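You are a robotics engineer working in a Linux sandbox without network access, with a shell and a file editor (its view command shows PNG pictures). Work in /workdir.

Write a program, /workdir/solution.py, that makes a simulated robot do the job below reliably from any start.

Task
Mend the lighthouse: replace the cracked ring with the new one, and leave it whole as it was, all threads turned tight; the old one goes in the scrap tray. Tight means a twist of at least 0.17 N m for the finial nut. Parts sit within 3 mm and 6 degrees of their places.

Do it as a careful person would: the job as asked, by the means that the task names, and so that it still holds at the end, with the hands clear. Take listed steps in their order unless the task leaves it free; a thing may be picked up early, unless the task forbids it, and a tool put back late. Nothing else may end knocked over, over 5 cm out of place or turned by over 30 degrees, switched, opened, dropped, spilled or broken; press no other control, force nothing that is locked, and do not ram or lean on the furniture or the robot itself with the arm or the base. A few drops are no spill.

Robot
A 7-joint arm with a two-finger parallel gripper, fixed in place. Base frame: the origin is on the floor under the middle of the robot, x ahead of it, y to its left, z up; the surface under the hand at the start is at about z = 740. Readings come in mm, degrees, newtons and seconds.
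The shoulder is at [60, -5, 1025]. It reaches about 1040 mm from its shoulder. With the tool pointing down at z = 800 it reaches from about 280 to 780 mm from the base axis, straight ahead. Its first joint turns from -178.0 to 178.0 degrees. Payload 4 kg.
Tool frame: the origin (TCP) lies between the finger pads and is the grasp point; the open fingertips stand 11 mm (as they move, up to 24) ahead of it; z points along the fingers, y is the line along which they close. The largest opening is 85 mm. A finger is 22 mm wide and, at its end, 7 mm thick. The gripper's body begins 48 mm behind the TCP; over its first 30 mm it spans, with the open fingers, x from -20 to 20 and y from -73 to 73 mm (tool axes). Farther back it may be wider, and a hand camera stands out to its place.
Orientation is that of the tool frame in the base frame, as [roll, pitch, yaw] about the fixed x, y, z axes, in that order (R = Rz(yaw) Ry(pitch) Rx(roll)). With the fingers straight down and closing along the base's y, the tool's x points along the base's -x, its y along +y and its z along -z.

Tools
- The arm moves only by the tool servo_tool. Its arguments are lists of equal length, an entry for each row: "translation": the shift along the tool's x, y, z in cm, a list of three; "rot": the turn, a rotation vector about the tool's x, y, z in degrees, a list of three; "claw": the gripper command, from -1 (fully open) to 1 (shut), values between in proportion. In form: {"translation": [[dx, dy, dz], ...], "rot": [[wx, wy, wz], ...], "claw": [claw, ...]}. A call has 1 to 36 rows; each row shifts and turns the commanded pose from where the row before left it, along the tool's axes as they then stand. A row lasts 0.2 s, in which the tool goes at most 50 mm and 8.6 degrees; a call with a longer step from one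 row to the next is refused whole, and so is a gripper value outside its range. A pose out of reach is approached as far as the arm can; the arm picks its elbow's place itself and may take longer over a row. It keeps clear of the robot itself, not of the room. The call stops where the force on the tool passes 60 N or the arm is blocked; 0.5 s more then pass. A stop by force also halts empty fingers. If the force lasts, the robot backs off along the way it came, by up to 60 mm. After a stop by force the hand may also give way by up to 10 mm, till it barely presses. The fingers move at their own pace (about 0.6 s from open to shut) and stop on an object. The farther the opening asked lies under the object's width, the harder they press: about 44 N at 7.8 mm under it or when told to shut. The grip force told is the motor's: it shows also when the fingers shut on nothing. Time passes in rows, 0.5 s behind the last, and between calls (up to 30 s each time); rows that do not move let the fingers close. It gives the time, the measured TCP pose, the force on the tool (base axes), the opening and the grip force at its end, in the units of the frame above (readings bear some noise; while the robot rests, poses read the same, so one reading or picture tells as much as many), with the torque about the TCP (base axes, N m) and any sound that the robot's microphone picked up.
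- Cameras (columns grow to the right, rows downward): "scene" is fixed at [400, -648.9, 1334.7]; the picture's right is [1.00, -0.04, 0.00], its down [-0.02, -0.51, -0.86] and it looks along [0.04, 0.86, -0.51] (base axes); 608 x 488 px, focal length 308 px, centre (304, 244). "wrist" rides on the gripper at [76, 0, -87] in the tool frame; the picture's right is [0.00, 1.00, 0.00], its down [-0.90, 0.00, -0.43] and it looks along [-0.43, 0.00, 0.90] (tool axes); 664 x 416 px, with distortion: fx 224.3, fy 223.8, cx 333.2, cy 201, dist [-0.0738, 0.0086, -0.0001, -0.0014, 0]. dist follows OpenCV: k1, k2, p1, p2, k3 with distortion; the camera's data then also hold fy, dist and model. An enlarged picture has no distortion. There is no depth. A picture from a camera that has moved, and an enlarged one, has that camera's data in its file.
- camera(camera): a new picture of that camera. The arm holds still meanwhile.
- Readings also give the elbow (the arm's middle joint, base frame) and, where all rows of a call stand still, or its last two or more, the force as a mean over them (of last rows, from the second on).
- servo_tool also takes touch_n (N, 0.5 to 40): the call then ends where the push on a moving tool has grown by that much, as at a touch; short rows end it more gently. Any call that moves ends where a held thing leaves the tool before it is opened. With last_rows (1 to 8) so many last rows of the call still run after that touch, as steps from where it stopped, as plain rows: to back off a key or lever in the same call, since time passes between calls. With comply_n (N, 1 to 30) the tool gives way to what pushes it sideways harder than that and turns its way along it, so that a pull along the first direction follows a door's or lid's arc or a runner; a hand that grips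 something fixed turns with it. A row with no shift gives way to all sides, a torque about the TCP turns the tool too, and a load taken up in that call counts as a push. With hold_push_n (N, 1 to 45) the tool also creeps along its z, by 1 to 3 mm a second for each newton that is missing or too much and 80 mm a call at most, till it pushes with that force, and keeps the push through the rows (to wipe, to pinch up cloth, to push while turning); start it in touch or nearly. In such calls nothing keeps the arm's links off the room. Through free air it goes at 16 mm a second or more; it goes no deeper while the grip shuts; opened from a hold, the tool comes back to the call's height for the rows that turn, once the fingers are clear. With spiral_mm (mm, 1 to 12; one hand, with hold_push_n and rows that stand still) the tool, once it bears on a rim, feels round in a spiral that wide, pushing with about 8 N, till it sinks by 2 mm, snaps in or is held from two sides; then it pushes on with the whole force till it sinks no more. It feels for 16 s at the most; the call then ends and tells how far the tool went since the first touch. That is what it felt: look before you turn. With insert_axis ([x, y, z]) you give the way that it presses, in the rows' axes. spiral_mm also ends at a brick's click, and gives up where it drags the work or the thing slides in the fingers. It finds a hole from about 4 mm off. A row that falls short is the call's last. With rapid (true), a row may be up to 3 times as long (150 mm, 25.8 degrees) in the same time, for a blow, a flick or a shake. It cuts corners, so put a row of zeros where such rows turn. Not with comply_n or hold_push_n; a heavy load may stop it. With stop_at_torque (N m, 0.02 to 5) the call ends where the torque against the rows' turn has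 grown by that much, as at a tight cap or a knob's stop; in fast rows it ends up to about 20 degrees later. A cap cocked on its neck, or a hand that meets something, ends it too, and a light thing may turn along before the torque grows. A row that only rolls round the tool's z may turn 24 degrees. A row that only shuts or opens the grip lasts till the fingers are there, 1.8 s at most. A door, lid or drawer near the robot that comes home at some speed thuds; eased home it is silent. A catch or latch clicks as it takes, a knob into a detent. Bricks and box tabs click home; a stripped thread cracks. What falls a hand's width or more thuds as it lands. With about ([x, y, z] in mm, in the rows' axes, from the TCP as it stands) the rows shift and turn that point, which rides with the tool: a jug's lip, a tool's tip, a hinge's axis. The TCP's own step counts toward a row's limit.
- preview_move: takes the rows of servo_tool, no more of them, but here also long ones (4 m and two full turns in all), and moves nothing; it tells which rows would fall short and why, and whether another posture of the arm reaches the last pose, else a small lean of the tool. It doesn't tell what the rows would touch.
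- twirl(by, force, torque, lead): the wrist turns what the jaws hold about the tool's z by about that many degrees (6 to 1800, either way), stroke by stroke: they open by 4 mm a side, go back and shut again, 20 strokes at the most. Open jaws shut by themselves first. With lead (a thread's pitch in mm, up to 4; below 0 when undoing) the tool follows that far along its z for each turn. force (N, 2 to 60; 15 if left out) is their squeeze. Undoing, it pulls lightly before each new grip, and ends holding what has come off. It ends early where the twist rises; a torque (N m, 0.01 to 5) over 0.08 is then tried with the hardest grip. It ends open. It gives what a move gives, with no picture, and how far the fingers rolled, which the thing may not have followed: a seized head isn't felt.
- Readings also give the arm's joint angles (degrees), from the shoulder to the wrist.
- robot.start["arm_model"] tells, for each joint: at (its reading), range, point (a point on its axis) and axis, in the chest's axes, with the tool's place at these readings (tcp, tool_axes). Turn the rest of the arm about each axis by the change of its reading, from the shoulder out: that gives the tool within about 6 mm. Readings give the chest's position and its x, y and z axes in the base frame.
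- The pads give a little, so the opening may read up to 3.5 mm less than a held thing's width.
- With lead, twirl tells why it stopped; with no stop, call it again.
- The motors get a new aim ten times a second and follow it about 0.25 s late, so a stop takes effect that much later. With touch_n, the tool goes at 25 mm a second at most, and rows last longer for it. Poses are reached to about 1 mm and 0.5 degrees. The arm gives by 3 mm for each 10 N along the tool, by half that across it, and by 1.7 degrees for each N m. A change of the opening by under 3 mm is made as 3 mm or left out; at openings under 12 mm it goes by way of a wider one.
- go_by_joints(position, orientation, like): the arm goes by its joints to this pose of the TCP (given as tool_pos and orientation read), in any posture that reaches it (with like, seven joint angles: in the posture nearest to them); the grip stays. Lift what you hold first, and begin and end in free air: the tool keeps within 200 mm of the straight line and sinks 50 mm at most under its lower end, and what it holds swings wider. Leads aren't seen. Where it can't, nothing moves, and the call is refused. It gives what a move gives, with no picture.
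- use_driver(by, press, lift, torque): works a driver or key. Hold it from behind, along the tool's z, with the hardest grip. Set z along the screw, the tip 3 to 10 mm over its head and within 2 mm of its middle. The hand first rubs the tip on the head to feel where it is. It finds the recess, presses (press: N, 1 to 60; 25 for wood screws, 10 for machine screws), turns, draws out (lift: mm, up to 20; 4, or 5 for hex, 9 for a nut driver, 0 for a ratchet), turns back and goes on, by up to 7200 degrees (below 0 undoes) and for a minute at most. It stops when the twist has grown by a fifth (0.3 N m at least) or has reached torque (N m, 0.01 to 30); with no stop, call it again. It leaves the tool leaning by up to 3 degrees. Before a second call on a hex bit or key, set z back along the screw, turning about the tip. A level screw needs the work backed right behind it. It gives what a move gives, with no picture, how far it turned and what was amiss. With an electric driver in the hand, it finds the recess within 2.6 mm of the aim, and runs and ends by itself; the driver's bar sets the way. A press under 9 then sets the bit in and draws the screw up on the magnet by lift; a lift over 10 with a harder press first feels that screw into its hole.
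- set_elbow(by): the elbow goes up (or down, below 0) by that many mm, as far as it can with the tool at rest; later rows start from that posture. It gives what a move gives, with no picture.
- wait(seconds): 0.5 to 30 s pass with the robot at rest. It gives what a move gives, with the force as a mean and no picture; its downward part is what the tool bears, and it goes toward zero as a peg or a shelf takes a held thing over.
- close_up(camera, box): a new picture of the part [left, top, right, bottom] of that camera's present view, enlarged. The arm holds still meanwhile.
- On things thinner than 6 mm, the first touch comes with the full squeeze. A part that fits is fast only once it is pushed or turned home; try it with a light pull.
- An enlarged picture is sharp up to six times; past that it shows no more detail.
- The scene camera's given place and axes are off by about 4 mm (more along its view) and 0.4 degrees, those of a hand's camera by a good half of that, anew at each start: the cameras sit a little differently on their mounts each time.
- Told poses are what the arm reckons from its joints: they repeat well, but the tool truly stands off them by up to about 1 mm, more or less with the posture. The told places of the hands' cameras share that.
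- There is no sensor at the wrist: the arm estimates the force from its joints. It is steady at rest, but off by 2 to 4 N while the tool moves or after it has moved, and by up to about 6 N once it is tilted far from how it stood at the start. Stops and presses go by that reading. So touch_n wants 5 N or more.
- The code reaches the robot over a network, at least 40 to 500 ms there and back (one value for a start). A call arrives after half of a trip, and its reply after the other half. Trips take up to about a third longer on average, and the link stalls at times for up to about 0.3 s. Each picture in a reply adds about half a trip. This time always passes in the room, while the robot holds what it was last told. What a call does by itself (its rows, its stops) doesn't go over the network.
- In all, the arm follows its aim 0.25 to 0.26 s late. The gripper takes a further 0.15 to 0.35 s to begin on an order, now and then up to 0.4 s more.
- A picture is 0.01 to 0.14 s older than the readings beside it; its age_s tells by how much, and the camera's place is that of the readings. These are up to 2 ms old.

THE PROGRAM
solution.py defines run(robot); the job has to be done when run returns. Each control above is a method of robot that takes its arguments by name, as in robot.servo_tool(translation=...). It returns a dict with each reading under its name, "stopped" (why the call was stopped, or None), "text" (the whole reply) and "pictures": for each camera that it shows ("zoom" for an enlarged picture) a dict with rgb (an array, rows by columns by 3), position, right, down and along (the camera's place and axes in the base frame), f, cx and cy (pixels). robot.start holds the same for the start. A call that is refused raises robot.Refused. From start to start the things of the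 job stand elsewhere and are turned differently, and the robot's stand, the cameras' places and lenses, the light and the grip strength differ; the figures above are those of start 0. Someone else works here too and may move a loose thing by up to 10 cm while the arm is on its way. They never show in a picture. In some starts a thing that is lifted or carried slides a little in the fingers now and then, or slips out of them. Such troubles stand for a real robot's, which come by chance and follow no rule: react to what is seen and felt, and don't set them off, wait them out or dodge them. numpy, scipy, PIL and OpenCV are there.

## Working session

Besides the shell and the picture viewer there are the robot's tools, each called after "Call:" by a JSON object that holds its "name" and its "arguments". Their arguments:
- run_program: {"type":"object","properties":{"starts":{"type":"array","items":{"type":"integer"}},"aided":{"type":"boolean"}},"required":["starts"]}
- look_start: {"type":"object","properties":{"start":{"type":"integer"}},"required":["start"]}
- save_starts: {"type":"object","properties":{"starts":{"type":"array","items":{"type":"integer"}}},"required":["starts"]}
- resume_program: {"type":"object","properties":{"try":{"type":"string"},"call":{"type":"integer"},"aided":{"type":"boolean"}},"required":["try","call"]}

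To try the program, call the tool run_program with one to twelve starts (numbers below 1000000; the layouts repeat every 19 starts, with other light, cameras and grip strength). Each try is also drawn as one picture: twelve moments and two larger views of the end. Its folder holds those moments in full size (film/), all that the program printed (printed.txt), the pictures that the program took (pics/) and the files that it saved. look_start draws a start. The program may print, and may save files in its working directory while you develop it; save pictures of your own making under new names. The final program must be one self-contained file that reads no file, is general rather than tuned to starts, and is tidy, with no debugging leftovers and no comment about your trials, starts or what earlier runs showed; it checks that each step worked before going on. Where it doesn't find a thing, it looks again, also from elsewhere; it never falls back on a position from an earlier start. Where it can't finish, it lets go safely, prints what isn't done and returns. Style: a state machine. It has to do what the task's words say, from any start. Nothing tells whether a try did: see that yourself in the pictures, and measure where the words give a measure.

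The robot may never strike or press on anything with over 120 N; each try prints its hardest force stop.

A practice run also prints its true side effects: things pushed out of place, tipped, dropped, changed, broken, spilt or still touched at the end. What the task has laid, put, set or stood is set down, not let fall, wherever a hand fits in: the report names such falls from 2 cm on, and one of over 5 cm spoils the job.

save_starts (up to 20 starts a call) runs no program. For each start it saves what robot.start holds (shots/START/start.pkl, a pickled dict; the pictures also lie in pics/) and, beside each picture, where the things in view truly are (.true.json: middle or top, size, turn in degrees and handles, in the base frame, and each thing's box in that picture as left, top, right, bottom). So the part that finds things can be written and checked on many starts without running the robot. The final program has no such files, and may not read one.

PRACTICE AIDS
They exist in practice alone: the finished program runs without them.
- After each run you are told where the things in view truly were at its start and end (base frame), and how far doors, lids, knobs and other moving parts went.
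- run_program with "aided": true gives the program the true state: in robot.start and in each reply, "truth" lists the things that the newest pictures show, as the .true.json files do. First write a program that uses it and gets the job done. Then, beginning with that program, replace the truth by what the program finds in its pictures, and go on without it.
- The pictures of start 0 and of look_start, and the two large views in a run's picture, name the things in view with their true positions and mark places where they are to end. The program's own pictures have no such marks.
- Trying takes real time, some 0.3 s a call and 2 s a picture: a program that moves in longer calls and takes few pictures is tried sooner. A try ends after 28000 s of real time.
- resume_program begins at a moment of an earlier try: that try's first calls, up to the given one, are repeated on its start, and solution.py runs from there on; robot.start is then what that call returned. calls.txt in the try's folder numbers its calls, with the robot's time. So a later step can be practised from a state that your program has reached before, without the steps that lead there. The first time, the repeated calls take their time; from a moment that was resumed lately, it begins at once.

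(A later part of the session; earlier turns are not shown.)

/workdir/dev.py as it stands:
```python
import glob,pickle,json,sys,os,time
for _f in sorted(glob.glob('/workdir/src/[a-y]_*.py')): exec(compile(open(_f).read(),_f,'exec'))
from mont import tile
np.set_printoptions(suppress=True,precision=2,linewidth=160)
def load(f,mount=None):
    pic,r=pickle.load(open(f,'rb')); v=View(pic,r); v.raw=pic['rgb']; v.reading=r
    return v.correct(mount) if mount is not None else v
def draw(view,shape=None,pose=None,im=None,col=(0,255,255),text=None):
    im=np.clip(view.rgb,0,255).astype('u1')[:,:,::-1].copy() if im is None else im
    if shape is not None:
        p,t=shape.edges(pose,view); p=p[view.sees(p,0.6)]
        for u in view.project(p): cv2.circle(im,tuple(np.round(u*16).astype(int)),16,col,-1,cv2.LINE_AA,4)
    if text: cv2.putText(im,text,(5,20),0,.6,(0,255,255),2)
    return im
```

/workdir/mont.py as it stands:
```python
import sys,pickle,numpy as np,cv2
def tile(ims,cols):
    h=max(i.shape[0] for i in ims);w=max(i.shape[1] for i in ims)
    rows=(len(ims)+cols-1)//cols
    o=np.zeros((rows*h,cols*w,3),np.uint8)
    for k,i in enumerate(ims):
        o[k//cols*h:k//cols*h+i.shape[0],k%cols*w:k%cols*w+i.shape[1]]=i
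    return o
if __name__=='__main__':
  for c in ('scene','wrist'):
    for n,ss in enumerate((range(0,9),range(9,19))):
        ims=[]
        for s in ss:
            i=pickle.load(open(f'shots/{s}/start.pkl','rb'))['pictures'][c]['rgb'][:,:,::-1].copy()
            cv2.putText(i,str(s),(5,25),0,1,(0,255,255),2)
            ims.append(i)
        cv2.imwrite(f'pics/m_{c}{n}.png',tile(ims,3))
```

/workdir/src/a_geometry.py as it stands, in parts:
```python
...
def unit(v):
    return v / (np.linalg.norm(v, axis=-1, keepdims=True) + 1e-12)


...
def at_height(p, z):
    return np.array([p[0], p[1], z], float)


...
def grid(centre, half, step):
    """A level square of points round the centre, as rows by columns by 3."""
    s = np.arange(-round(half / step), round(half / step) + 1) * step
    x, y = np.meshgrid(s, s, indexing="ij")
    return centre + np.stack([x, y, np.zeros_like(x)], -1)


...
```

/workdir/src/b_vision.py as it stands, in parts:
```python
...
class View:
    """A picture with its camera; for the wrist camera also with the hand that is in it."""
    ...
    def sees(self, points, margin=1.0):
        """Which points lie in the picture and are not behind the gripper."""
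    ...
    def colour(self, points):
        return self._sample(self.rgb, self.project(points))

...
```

```bash
cd /workdir && for d in runs/009_start* runs/010_start*; do echo "$d: $(grep 'in hand' $d/log.txt | sed 's/ *in hand//' | tr -s ' ' | awk '{printf "%s;", $0}' | cut -c1-330)"; done; grep -B3 -A6 "left the tool" runs/0{09,10}_start*/log.txt | cut -c1-230 | head -70
```

```text
runs/009_start0:  [ 0.4 -0.3 0.4] 0; [ 0.2 0.1 -0.4] 0; [ 1.4 2.7 -229.7] 0; [-0.2 -0.1 -0.1] 1; [-0.2 0.3 0. ] 0; [-0.4 -0.3 -0.6] 0; [ 0.1 -0.2 0.2] 1; [-1.1 -0.6 -4.8] 1; [-0.8 -0.4 0.1] 1; [-0.7 0.3 -0.6] 1; [-0.9 -0.3 0.6] 0; [-0.4 -0.4 0.5] 0; [-0.7 -0.5 -0.1] 0;
runs/009_start1:  [-0.3 -1. -0.3] 0; [ 0.1 -0.4 -0.4] 0; [-0.5 -0.5 -0.3] 0; [ 0.3 -0.2 0.2] 0; [ 0.2 -1. -0.1] 0; [-0.2 0. 0.5] 0; [ -77.1 31.1 -230.7] 180;
runs/009_start11:  [ 0.7 -0.1 0.2] 0; [ 0.1 -0.4 -0.3] 0; [0.5 0.5 0.1] 1; [0.6 0. 0.2] 0; [ 0.1 -0.6 0.9] 0; [0.2 0.6 0. ] 1; [ 0.5 -0.1 0.5] 0; [0.3 0.2 0.1] 1; [ 0.7 -0.3 0.7] 1; [-0.2 0.5 0. ] 1; [-0.3 -0.2 0.3] 1; [0.2 1. 0.1] 0; [-0.5 0.4 0.5] 0; [ 0.1 1. -0.3] 0; [ 0.2 0.6 -0.5] 0;
runs/009_start13:  [ 0. 0.5 -0.1] 0; [ 0.6 0. -0.1] 0; [0.3 0. 0.6] 0; [0.6 1.1 0. ] 0; [ 0. 1.3 -0.8] 0; [1.5 0. 1.1] 1; [ 0.7 -0.4 0.1] 1; [ 0.9 -0.2 -0.4] 0; [ 0.9 0.4 -0.8] 0; [ 1.3 -0.8 -0.4] 0; [ 0.6 -0.1 0.4] 0;
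runs/009_start15:  [ 0.2 -0.9 0.1] 0; [ 0.3 -0.3 -0.2] 1; [-0.6 -0.8 -0.1] 1; [ 0.1 -0.1 0.1] 1; [ 1.6 0.8 -1.1] 1; [ 0.1 -0.4 -0.1] 1; [ 0.5 -0.6 0.6] 1; [-0.2 -0.9 0.2] 1; [ 0.6 -0.3 -0.5] 1; [-0.6 0. -0.7] 1; [ 0.1 -0.2 -0.5] 1; [-0.3 -0.3 0. ] 0; [-0.6 -0.2 0.3] 1; [-0.4 -0.3 -1.4] 0; [-0.3 -0.1 0. ] 1;
runs/009_start17:  [ 0.1 0.6 -0.1] 0; [0.8 0.6 0.3] 0; [0.5 0.6 0.4] 0; [0.4 0.2 0. ] 0; [0. 0.3 0.6] 0; [ 1.4 -0.5 0.4] 0; [0.8 0.7 0.4] 0; [ 0.2 0.1 -0.5] 0; [ 0.3 -0.5 -0.4] 0; [-0.5 -0.1 0.2] 0; [0.4 0.1 0.1] 1; [ 0. -0.4 -0.3] 0; [0.4 0.8 0.5] 1; [-0.1 0.1 -0.6] 1; [0.1 0.3 0.1] 0;
runs/009_start3:  [ 0.9 -0.4 -0.1] 0; [ 0.3 0.7 -1.4] 1; [ 0.6 0.6 -2.6] 0; [-0.1 0.3 -1.8] 0; [-0.2 -0.3 -2. ] 1; [-0.5 0.1 0.3] 1; [0.3 0.7 0.3] 1; [ 0.6 -0.1 0.5] 1; [0.3 0.9 0. ] 0; [0.9 0.3 0.3] 0; [-0.3 -0.1 0.6] 1; [0. 0. 0.] 1; [-0.7 0.9 -0.2] 0; [-0.5 0.7 0.2] 0; [ 0.5 -0.5 0.2] 1;
runs/009_start4:  [ 0.9 -0.1 -0.5] 1; [ 0.9 0.5 -0.8] 1; [ 0.8 0. -0.5] 0; [ 0.6 0.2 -0.7] 0; [ 1.2 -1. 0.6] 0; [0.4 0.4 0.3] 1; [-0.7 0.5 -0.5] 1; [-0.5 -0.1 0.2] 1; [ 0.1 -0.2 -0.4] 0; [-0.3 0.1 0.1] 0; [0.2 0.1 0.3] 1; [-0.1 0.1 0.1] 0; [ 0.7 0.5 -0.3] 1; [-0.3 -0.1 0.5] 1; [0.3 0.6 0.1] 0;
runs/009_start5:  [-0.5 -1. 0. ] 1; [ 0.1 -1.2 -0.5] 1; [ 0.5 -0.7 -0.7] 0; [0.1 0. 0.2] 1; [-0.5 0.3 -0.5] 0; [-0.4 0.1 0.6] 1; [ 0. -0.6 0. ] 1; [ 0.2 -0.2 -0.6] 1; [0.4 0.2 0.3] 0; [-0.5 -0.1 0.3] 1; [ 0. -0.1 0.9] 0; [-0.7 -0.4 -0.1] 0; [-1. -0.7 -0.8] 0; [-0.1 -0.9 0.2] 0; [-0.4 -0.1 -0.4] 0;
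runs/009_start7:  [ 0.5 -0.4 0.6] 1; [-0.2 0.8 0.2] 1; [0.5 0.2 0. ] 1; [0.4 0.8 0.2] 1; [0.2 0.6 0.1] 1; [ 0.2 -1. -0.2] 1; [ 0.7 -0.5 0.2] 1; [0.7 0.3 0.5] 0; [0.7 0. 0.5] 0; [ 0.5 -0.8 0.1] 0; [ 0.8 -0.5 0.7] 1; [ 0.8 -0.2 0.8] 0; [ 0.4 -0.1 0.4] 0; [0.6 0.4 0.1] 0; [ 0.6 -0.3 0.7] 0;
runs/009_start8:  [ 0.1 -0.8 0.3] 0; [ 0.1 0.3 -0.5] 0; [ 0.2 0.6 -0.2] 0; [ 0.2 -0.8 -0.9] 0; [-0.2 0.6 -0.4] 0; [ 0.1 -0.6 -0.3] 0; [ 0.1 -0.3 -0.5] 0; [-0.3 0.7 -0.4] 0; [ 0.4 0. -1. ] 0; [ 0.8 0.1 -1.1] 1; [ 0. -0.2 0.3] 0; [-0.2 0.2 -0.7] 0; [-0.4 -0.1 0.5] 0; [ 0.2 -0.5 -0.2] 0; [ 0.8 0.9 -0.2] 0;
runs/009_start9:  [0.2 0. 1.2] 0; [-0.1 0. 1. ] 0; [0. 0.1 1.5] 0;
runs/010_start0:  [ 0.3 -0.2 -0.1] 1; [ 0.7 0.8 -0.5] 0; [0.7 0.3 0.6] 1; [ 0.2 0.3 -0.3] 0; [ 0.4 0.1 -0.4] 0; [ 0.3 0.4 -0.2] 0; [ 0.7 -0.2 -0.5] 0; [ 0.5 0.5 -0.8] 0; [ 0.2 0.6 -0.1] 0; [ 0.6 0.1 -0.4] 0; [-0.3 0.3 -0.2] 0; [-0.4 1. 0.4] 0; [0.7 0.5 0.2] 0; [-0.2 0.4 0.4] 0; [0. 0.5 0.4] 0;
runs/010_start1:  [-1.3 0.6 -0.2] 0; [-0.6 -0.5 -0.6] 0; [-0.8 0.2 0.2] 0; [-0.8 -0.1 -0.6] 0; [-0.9 -0.2 -0.2] 1; [ 0.1 -0.5 0.2] 1; [ 10.1 4.5 -140.6] 0; [-0.2 -0.4 -0.3] 0; [-0.2 0. -0.1] 0; [-0.3 0.2 0.7] 0; [-0.1 -0.3 0.2] 0; [ 0.1 0.1 -0.1] 0;
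runs/010_start13:  [ 0.4 -0.3 -0.1] 0; [0.6 0. 0.2] 0; [ 0.7 -0.5 0.6] 0; [ 1. 1.1 -0.5] 0; [-0.4 0.6 0. ] 0; [0.8 0. 0.7] 0; [1. 0.5 0. ] 0; [ 0.2 -0.4 0.8] 0; [0.9 0.4 0.3] 0; [-0.1 0.9 -0.2] 0; [ 5.3 3.6 -30.1] 0;
runs/009_start0/log.txt-    in hand [ 0.4 -0.3  0.4] 0
runs/009_start0/log.txt-leg1 |t 58.1 [507.0, 61.1, 995.5] [-179.9, -38.9, 38.2] F [-2.3, 1.8, -1.5] T [-0.1, -0.31, -0.27] w 49.2 22.2 None
runs/009_start0/log.txt-    in hand [ 0.2  0.1 -0.4] 0
runs/009_start0/log.txt:leg2 |t 59.7 [555.8, -47.5, 994.8] [180.0, -39.2, 38.4] F [-3.2, 0.8, -1.2] T [-0.03, -0.41, -0.22] w 44.0 0.1 stopped in row 3: the held thing left the tool; the commanded pose is now the measured one
runs/009_start0/log.txt-    in hand [   1.4    2.7 -229.7] 0
runs/009_start0/log.txt:   time_s: 59.7 / tool_pos: [555.8, -47.5, 994.8] / orientation: [180.0, -39.2, 38.4] / ft_force: [-3.2, 0.8, -1.2] / ft_torque: [-0.03, -0.41, -0.22] / width: 44.0 / grip_force: 0.1 / heard: thud / stopped
runs/009_start0/log.txt-   time_s: 62.3 / tool_pos: [555.7, -47.3, 994.7] / orientation: [180.0, -39.2, 38.4] / ft_force: [-3.2, 1.0, -1.0] / mean force: [-3.14, 0.93, -0.97] / ft_torque: [-0.05, -0.41, -0.23] / width: 44.0 / grip
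runs/009_start0/log.txt-    ring [561.0, -42.0, 753.0] yaw -142.0 tilt 0
runs/009_start0/log.txt-    ring [561.0, -42.0, 753.0] yaw -142.0 tilt 0
runs/009_start0/log.txt-    ring [561.0, -42.0, 753.0] yaw -142.0 tilt 0
runs/009_start0/log.txt-grip |t 78.0 [556.4, -44.6, 764.9] [-179.6, -39.1, 25.0] F [-2.0, 0.9, -0.6] T [0.02, -0.28, -0.04] w 48.5 17.0 None
runs/009_start0/log.txt-leg0 |t 78.8 [556.6, -43.5, 796.0] [179.7, -38.9, 25.4] F [-3.1, 1.9, -0.9] T [0.02, -0.43, -0.25] w 48.5 17.3 None
--
runs/009_start1/log.txt-grip |t 84.0 [570.5, -102.8, 765.3] [179.9, -39.0, 18.9] F [0.3, 2.7, 0.6] T [-0.27, -0.09, -0.34] w 49.3 19.7 None
runs/009_start1/log.txt-leg0 |t 85.4 [569.7, -102.8, 794.8] [179.9, -38.9, 18.9] F [-0.8, 0.5, -1.9] T [0.06, -0.35, -0.22] w 49.3 18.5 None
runs/009_start1/log.txt-    in hand [-0.2  0.   0.5] 0
runs/009_start1/log.txt:leg1 |t 87.7 [568.6, -102.9, 996.0] [-179.6, -39.3, 18.6] F [-0.4, 3.1, 0.4] T [-0.22, -0.02, -0.54] w 44.4 0.3 stopped in row 6: the held thing left the tool; the commanded pose is now the measured one
runs/009_start1/log.txt-    in hand [ -77.1   31.1 -230.7] 180
runs/009_start1/log.txt:   time_s: 87.7 / tool_pos: [568.6, -102.9, 996.0] / orientation: [-179.6, -39.3, 18.6] / ft_force: [-0.4, 3.1, 0.4] / ft_torque: [-0.22, -0.02, -0.54] / width: 44.4 / grip_force: 0.3 / heard: thud / stoppe
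runs/009_start1/log.txt-   time_s: 90.5 / tool_pos: [568.6, -102.9, 995.9] / orientation: [-179.6, -39.3, 18.5] / ft_force: [-0.3, 3.2, 0.5] / mean force: [-0.4, 3.17, 0.47] / ft_torque: [-0.23, -0.01, -0.53] / width: 44.4 / grip_
runs/009_start1/log.txt-    ring [497.0, -71.0, 753.0] yaw 78.0 tilt 180
runs/009_start1/log.txt-lost {'name': 'ring', 'centre': [497.0, -71.0, 753.0], 'size': [50.0, 50.0, 26.0], 'yaw': 78.0, 'tilt': 180, 'foot_top_z': [740.0, 766.0]}
--
runs/009_start13/log.txt-grip |t 133.7 [719.3, 21.0, 765.2] [179.9, -39.0, 32.4] F [-0.5, -0.4, 0.9] T [0.07, -0.14, 0.14] w 48.8 21.2 None
runs/009_start13/log.txt-leg0 |t 135.1 [719.7, 22.1, 794.8] [-180.0, -38.9, 32.4] F [0.2, 0.0, 0.0] T [0.0, -0.13, 0.08] w 48.8 20.8 None
runs/009_start13/log.txt-    in hand [ 0.6 -0.1  0.4] 0
runs/009_start13/log.txt:leg1 |t 137.7 [719.8, 20.9, 993.6] [-179.7, -39.1, 31.5] F [-1.5, -0.5, 0.8] T [0.05, -0.24, -0.03] w 44.4 0.0 stopped in row 6: the held thing left the tool; the commanded pose is now the measured one
runs/009_start13/log.txt:   time_s: 137.7 / tool_pos: [719.8, 20.9, 993.6] / orientation: [-179.7, -39.1, 31.5] / ft_force: [-1.5, -0.5, 0.8] / ft_torque: [0.05, -0.24, -0.03] / width: 44.4 / grip_force: 0.0 / heard: thud / stoppe
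runs/009_start13/log.txt-   time_s: 140.8 / tool_pos: [719.9, 20.7, 993.6] / orientation: [-179.7, -39.1, 31.5] / ft_force: [-1.6, -0.7, 0.7] / mean force: [-1.6, -0.64, 0.76] / ft_torque: [0.06, -0.21, -0.02] / width: 44.4 / grip
--
runs/010_start1/log.txt-grip |t 85.3 [570.1, -102.6, 765.2] [179.5, -39.0, 19.3] F [-2.4, 2.4, 1.2] T [-0.4, -0.29, -0.48] w 49.3 39.7 None
runs/010_start1/log.txt-leg0 |t 86.3 [570.0, -103.1, 795.0] [-179.8, -38.9, 18.7] F [-0.7, 1.6, -1.2] T [-0.16, -0.3, -0.27] w 49.3 39.9 None
runs/010_start1/log.txt-    in hand [ 0.1 -0.5  0.2] 1
runs/010_start1/log.txt:leg1 |t 88.0 [570.0, -103.1, 905.8] [180.0, -39.1, 18.7] F [-0.5, 1.7, -0.4] T [-0.31, -0.23, -0.26] w 0.0 19.1 stopped in row 4: the held thing left the tool; the commanded pose is now the measured one
runs/010_start1/log.txt-    in hand [  10.1    4.5 -140.6] 0
runs/010_start1/log.txt:   time_s: 88.0 / tool_pos: [570.0, -103.1, 905.8] / orientation: [180.0, -39.1, 18.7] / ft_force: [-0.5, 1.7, -0.4] / ft_torque: [-0.31, -0.23, -0.26] / width: 0.0 / grip_force: 19.1 / stopped in row 4: th
runs/010_start1/log.txt-   time_s: 90.8 / tool_pos: [570.1, -103.0, 905.8] / orientation: [-179.9, -39.1, 18.7] / ft_force: [-0.5, 2.8, -1.0] / mean force: [-0.44, 2.82, -1.04] / ft_torque: [-0.39, -0.3, -0.37] / width: 0.0 / grip
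runs/010_start1/log.txt-    ring [585.0, -97.0, 753.0] yaw 61.0 tilt 0
runs/010_start1/log.txt-    ring [585.0, -97.0, 753.0] yaw 61.0 tilt 0
runs/010_start1/log.txt-    ring [585.0, -97.0, 753.0] yaw 61.0 tilt 0
runs/010_start1/log.txt-grip |t 106.0 [581.0, -98.8, 764.7] [-180.0, -39.0, 19.4] F [0.2, 1.4, -1.4] T [-0.2, -0.25, -0.29] w 49.3 40.3 None
runs/010_start1/log.txt-leg0 |t 107.0 [580.2, -98.4, 796.0] [-180.0, -39.0, 19.5] F [-0.3, 2.6, -1.3] T [-0.18, -0.25, -0.43] w 49.3 40.0 None
```

Call:
{"name": "save_starts", "arguments": {"starts": [100,101,102,103,104,105,106,107,108,109,110,111,112,113,114,115,116,117,118,119]}}

```text
shots/100: start.pkl, pics/000_scene.true.json, pics/000_wrist.true.json
shots/101: start.pkl, pics/000_scene.true.json, pics/000_wrist.true.json
shots/102: start.pkl, pics/000_scene.true.json, pics/000_wrist.true.json
shots/103: start.pkl, pics/000_scene.true.json, pics/000_wrist.true.json
shots/104: start.pkl, pics/000_scene.true.json, pics/000_wrist.true.json
shots/105: start.pkl, pics/000_scene.true.json, pics/000_wrist.true.json
shots/106: start.pkl, pics/000_scene.true.json, pics/000_wrist.true.json
shots/107: start.pkl, pics/000_scene.true.json, pics/000_wrist.true.json
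shots/108: start.pkl, pics/000_scene.true.json, pics/000_wrist.true.json
shots/109: start.pkl, pics/000_scene.true.json, pics/000_wrist.true.json
shots/110: start.pkl, pics/000_scene.true.json, pics/000_wrist.true.json
shots/111: start.pkl, pics/000_scene.true.json, pics/000_wrist.true.json
shots/112: start.pkl, pics/000_scene.true.json, pics/000_wrist.true.json
shots/113: start.pkl, pics/000_scene.true.json, pics/000_wrist.true.json
shots/114: start.pkl, pics/000_scene.true.json, pics/000_wrist.true.json
shots/115: start.pkl, pics/000_scene.true.json, pics/000_wrist.true.json
shots/116: start.pkl, pics/000_scene.true.json, pics/000_wrist.true.json
shots/117: start.pkl, pics/000_scene.true.json, pics/000_wrist.true.json
shots/118: start.pkl, pics/000_scene.true.json, pics/000_wrist.true.json
shots/119: start.pkl, pics/000_scene.true.json, pics/000_wrist.true.json
```

Call:
{"name": "save_starts", "arguments": {"starts": [120,121,122,123,124,125,126,127,128,129,130,131,132,133,134,135,136,137,138,139]}}

```text
shots/120: start.pkl, pics/000_scene.true.json, pics/000_wrist.true.json
shots/121: start.pkl, pics/000_scene.true.json, pics/000_wrist.true.json
shots/122: start.pkl, pics/000_scene.true.json, pics/000_wrist.true.json
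shots/123: start.pkl, pics/000_scene.true.json, pics/000_wrist.true.json
shots/124: start.pkl, pics/000_scene.true.json, pics/000_wrist.true.json
shots/125: start.pkl, pics/000_scene.true.json, pics/000_wrist.true.json
shots/126: start.pkl, pics/000_scene.true.json, pics/000_wrist.true.json
shots/127: start.pkl, pics/000_scene.true.json, pics/000_wrist.true.json
shots/128: start.pkl, pics/000_scene.true.json, pics/000_wrist.true.json
shots/129: start.pkl, pics/000_scene.true.json, pics/000_wrist.true.json
shots/130: start.pkl, pics/000_scene.true.json, pics/000_wrist.true.json
shots/131: start.pkl, pics/000_scene.true.json, pics/000_wrist.true.json
shots/132: start.pkl, pics/000_scene.true.json, pics/000_wrist.true.json
shots/133: start.pkl, pics/000_scene.true.json, pics/000_wrist.true.json
shots/134: start.pkl, pics/000_scene.true.json, pics/000_wrist.true.json
shots/135: start.pkl, pics/000_scene.true.json, pics/000_wrist.true.json
shots/136: start.pkl, pics/000_scene.true.json, pics/000_wrist.true.json
shots/137: start.pkl, pics/000_scene.true.json, pics/000_wrist.true.json
shots/138: start.pkl, pics/000_scene.true.json, pics/000_wrist.true.json
shots/139: start.pkl, pics/000_scene.true.json, pics/000_wrist.true.json
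```

```bash
cd /workdir && cat >> dev.py <<'E'
STARTS=list(range(19))+list(range(100,140))
def start_of(n):
    s=pickle.load(open(f'/workdir/shots/{n}/start.pkl','rb')); T={}
    for c in('scene','wrist'):
        for t in json.load(open(f'/workdir/shots/{n}/pics/000_{c}.true.json'))['things']: T[t['name']]=t
    return s,T
E
cat > v3.py <<'E'
from dev import *
S={}
def add(k,c): c=np.log(np.asarray(c)+6); S.setdefault(k,[]).append([c[1],c[0]-c[1],c[2]-c[1]])
for n in STARTS:
    s,T=start_of(n); c=np.array([*T['tower foot']['centre'][:2],0.])
    for cam in('scene','wrist'):
        v=View(s['pictures'][cam],s if cam=='wrist' else None)
        o=unit(at_height(v.eye-c,0))
        for k,p in dict(red=c+26*o+809*UP,cream=c+24*o+835*UP,foot=c+28*o+783*UP,green=c+17*o+922*UP,ring=at_height(T['ring']['centre'],766)+12*o if 'ring' in T else None,tray=np.array(T['scrap tray']['top']) if 'scrap tray' in T else None).items():
            if p is not None and v.sees(p[None])[0]: add(cam+' '+k,v.colour(p[None])[0])
        g=grid(at_height(c,740),250,10).reshape(-1,3); g=g[v.sees(g)]; add(cam+' bench',np.median(v.colour(g),0))
for k in sorted(S):
    a=np.array(S[k]); print(k.ljust(13),len(a),'g',np.percentile(a[:,0],[0,10,50,90,100]),'r-g',np.percentile(a[:,1],[0,10,50,90,100]),'b-g',np.percentile(a[:,2],[0,10,50,90,100]))
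ims=[]
for n in range(100,120): ims.append(cv2.resize(start_of(n)[0]['pictures']['wrist']['rgb'][:,:,::-1],None,fx=.55,fy=.55,interpolation=cv2.INTER_AREA))
cv2.imwrite('pics/a.png',tile(ims,4))
E
python v3.py
```

```text
Traceback (most recent call last):
  File "/workdir/v3.py", line 9, in <module>
    for k,p in dict(red=c+26*o+809*UP,cream=c+24*o+835*UP,foot=c+28*o+783*UP,green=c+17*o+922*UP,ring=at_height(T['ring']['centre'],766)+12*o if 'ring' in T else None,tray=np.array(T['scrap tray']['top']) if 'scrap tray' in T else None).items():
                                                                                                                                                                                     ~~~~~~~~~~~~~~~^^^^^^^
KeyError: 'top'
```

View /workdir/pics/a.png

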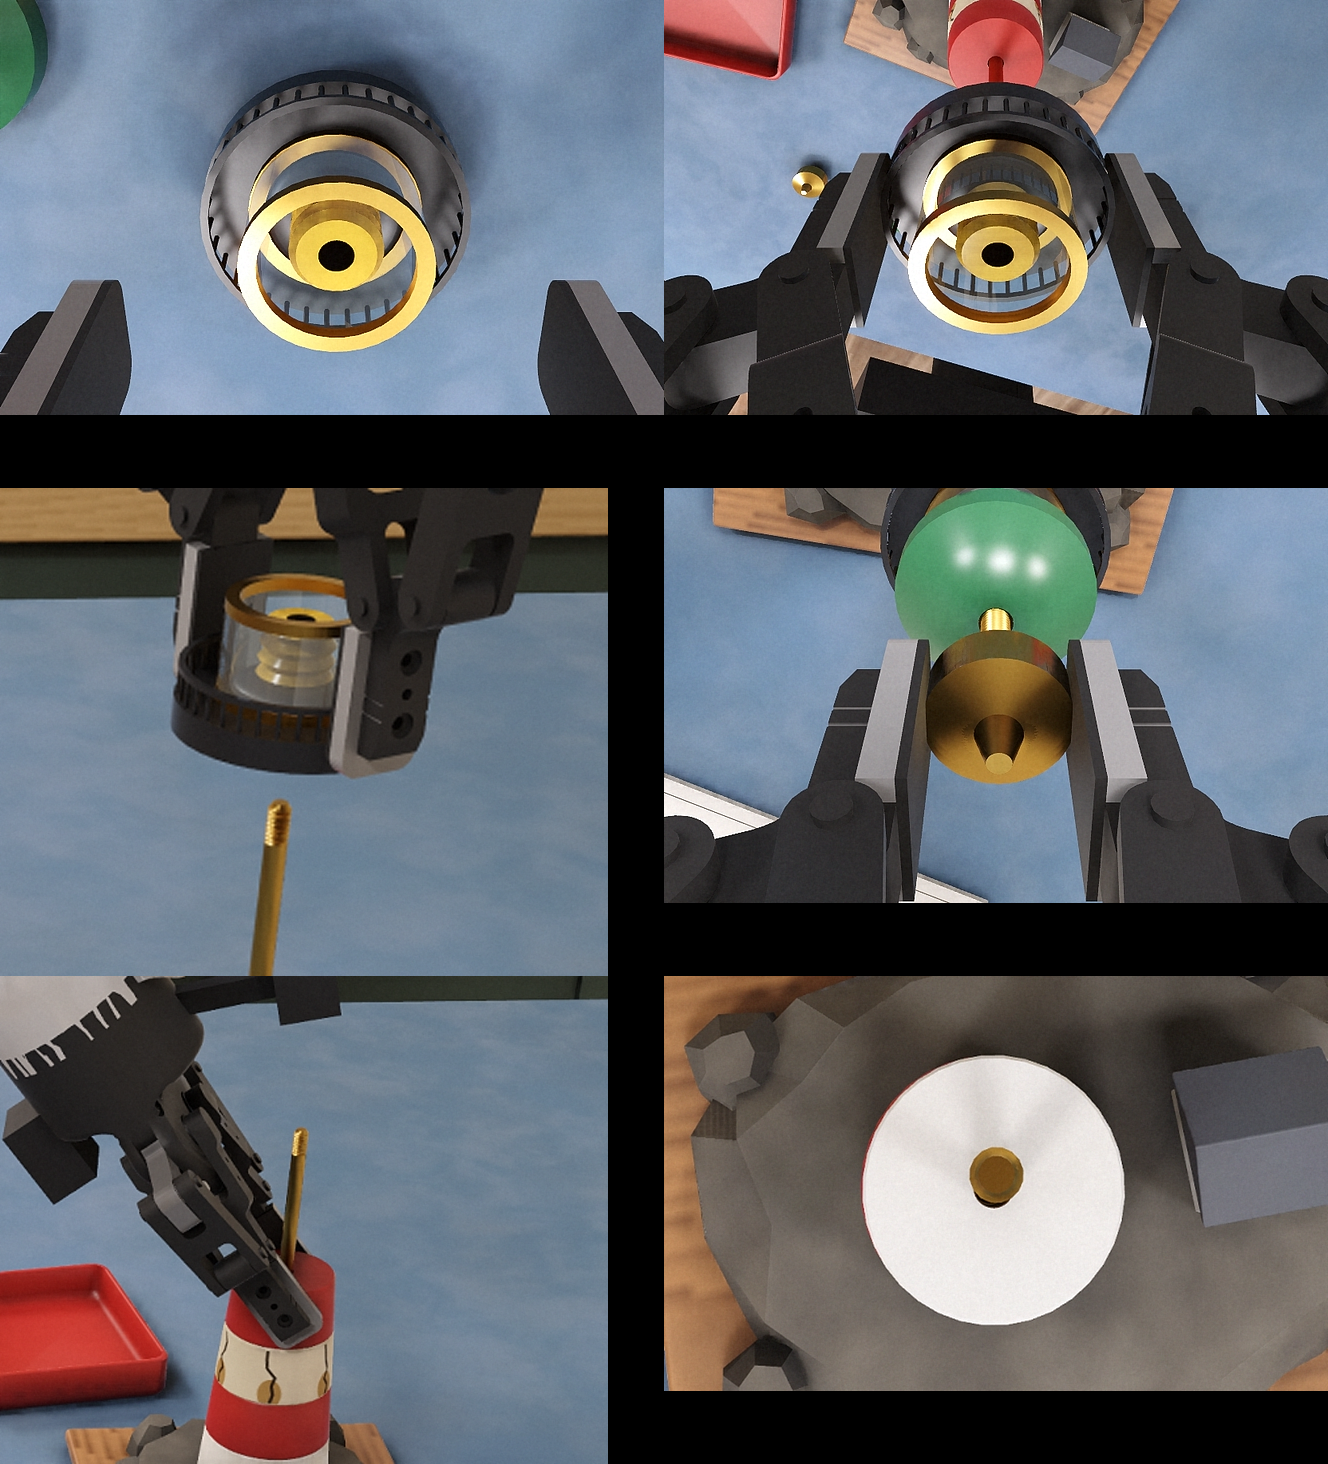

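```bash
cd /workdir && sed -i "s/np.array(T\['scrap tray'\]\['top'\])/at_height(T['scrap tray'].get('top') or T['scrap tray']['centre'],744)/" v3.py && python v3.py
```

```text
scene bench   59 g [4.12 4.4  4.55 4.81 4.87] r-g [-0.18 -0.14 -0.09 -0.03  0.26] b-g [-0.07  0.1   0.13  0.18  0.22]
scene cream   59 g [4.27 4.42 4.82 5.04 5.23] r-g [0.07 0.1  0.18 0.3  0.39] b-g [-0.37 -0.31 -0.22 -0.16 -0.12]
scene foot    59 g [4.08 4.39 4.65 5.06 5.31] r-g [-0.01  0.04  0.08  0.16  0.32] b-g [-0.23 -0.11 -0.06 -0.    0.05]
scene green   59 g [3.78 4.03 4.29 4.67 4.85] r-g [-0.67 -0.6  -0.43 -0.23 -0.05] b-g [-0.69 -0.51 -0.41 -0.31 -0.18]
scene red     59 g [2.83 3.2  3.49 3.98 4.14] r-g [0.52 0.8  1.25 1.4  1.49] b-g [-0.46 -0.24 -0.16 -0.08 -0.  ]
scene ring    59 g [4.93 5.09 5.24 5.39 5.48] r-g [-0.01  0.02  0.06  0.11  0.21] b-g [-0.24 -0.11 -0.06 -0.02  0.01]
scene tray    58 g [2.69 3.09 3.7  4.08 5.34] r-g [0.07 0.33 1.21 1.45 1.56] b-g [-0.38 -0.22 -0.15 -0.07 -0.03]
wrist bench   59 g [4.32 4.56 4.7  4.89 5.05] r-g [-0.27 -0.15 -0.09 -0.03  0.19] b-g [0.08 0.1  0.14 0.19 0.24]
wrist cream   57 g [4.81 4.94 5.11 5.29 5.42] r-g [-0.05  0.07  0.12  0.19  0.25] b-g [-0.32 -0.25 -0.19 -0.14 -0.07]
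wrist foot    58 g [4.58 4.85 5.14 5.3  5.42] r-g [-0.1   0.03  0.07  0.1   0.16] b-g [-0.13 -0.11 -0.07 -0.03  0.03]
wrist green   41 g [4.42 4.66 4.89 5.09 5.43] r-g [-0.69 -0.53 -0.36 -0.13 -0.1 ] b-g [-0.51 -0.44 -0.28 -0.17 -0.08]
wrist red     57 g [3.3  3.44 3.69 4.06 4.43] r-g [0.75 0.97 1.36 1.46 1.51] b-g [-0.27 -0.21 -0.13 -0.07 -0.03]
wrist ring    52 g [5.13 5.21 5.37 5.48 5.56] r-g [-0.1   0.01  0.05  0.07  0.14] b-g [-0.14 -0.08 -0.05 -0.01  0.04]
wrist tray    55 g [3.27 3.72 3.89 4.2  5.46] r-g [0.08 1.13 1.29 1.37 1.42] b-g [-0.23 -0.19 -0.14 -0.05 -0.  ]
```

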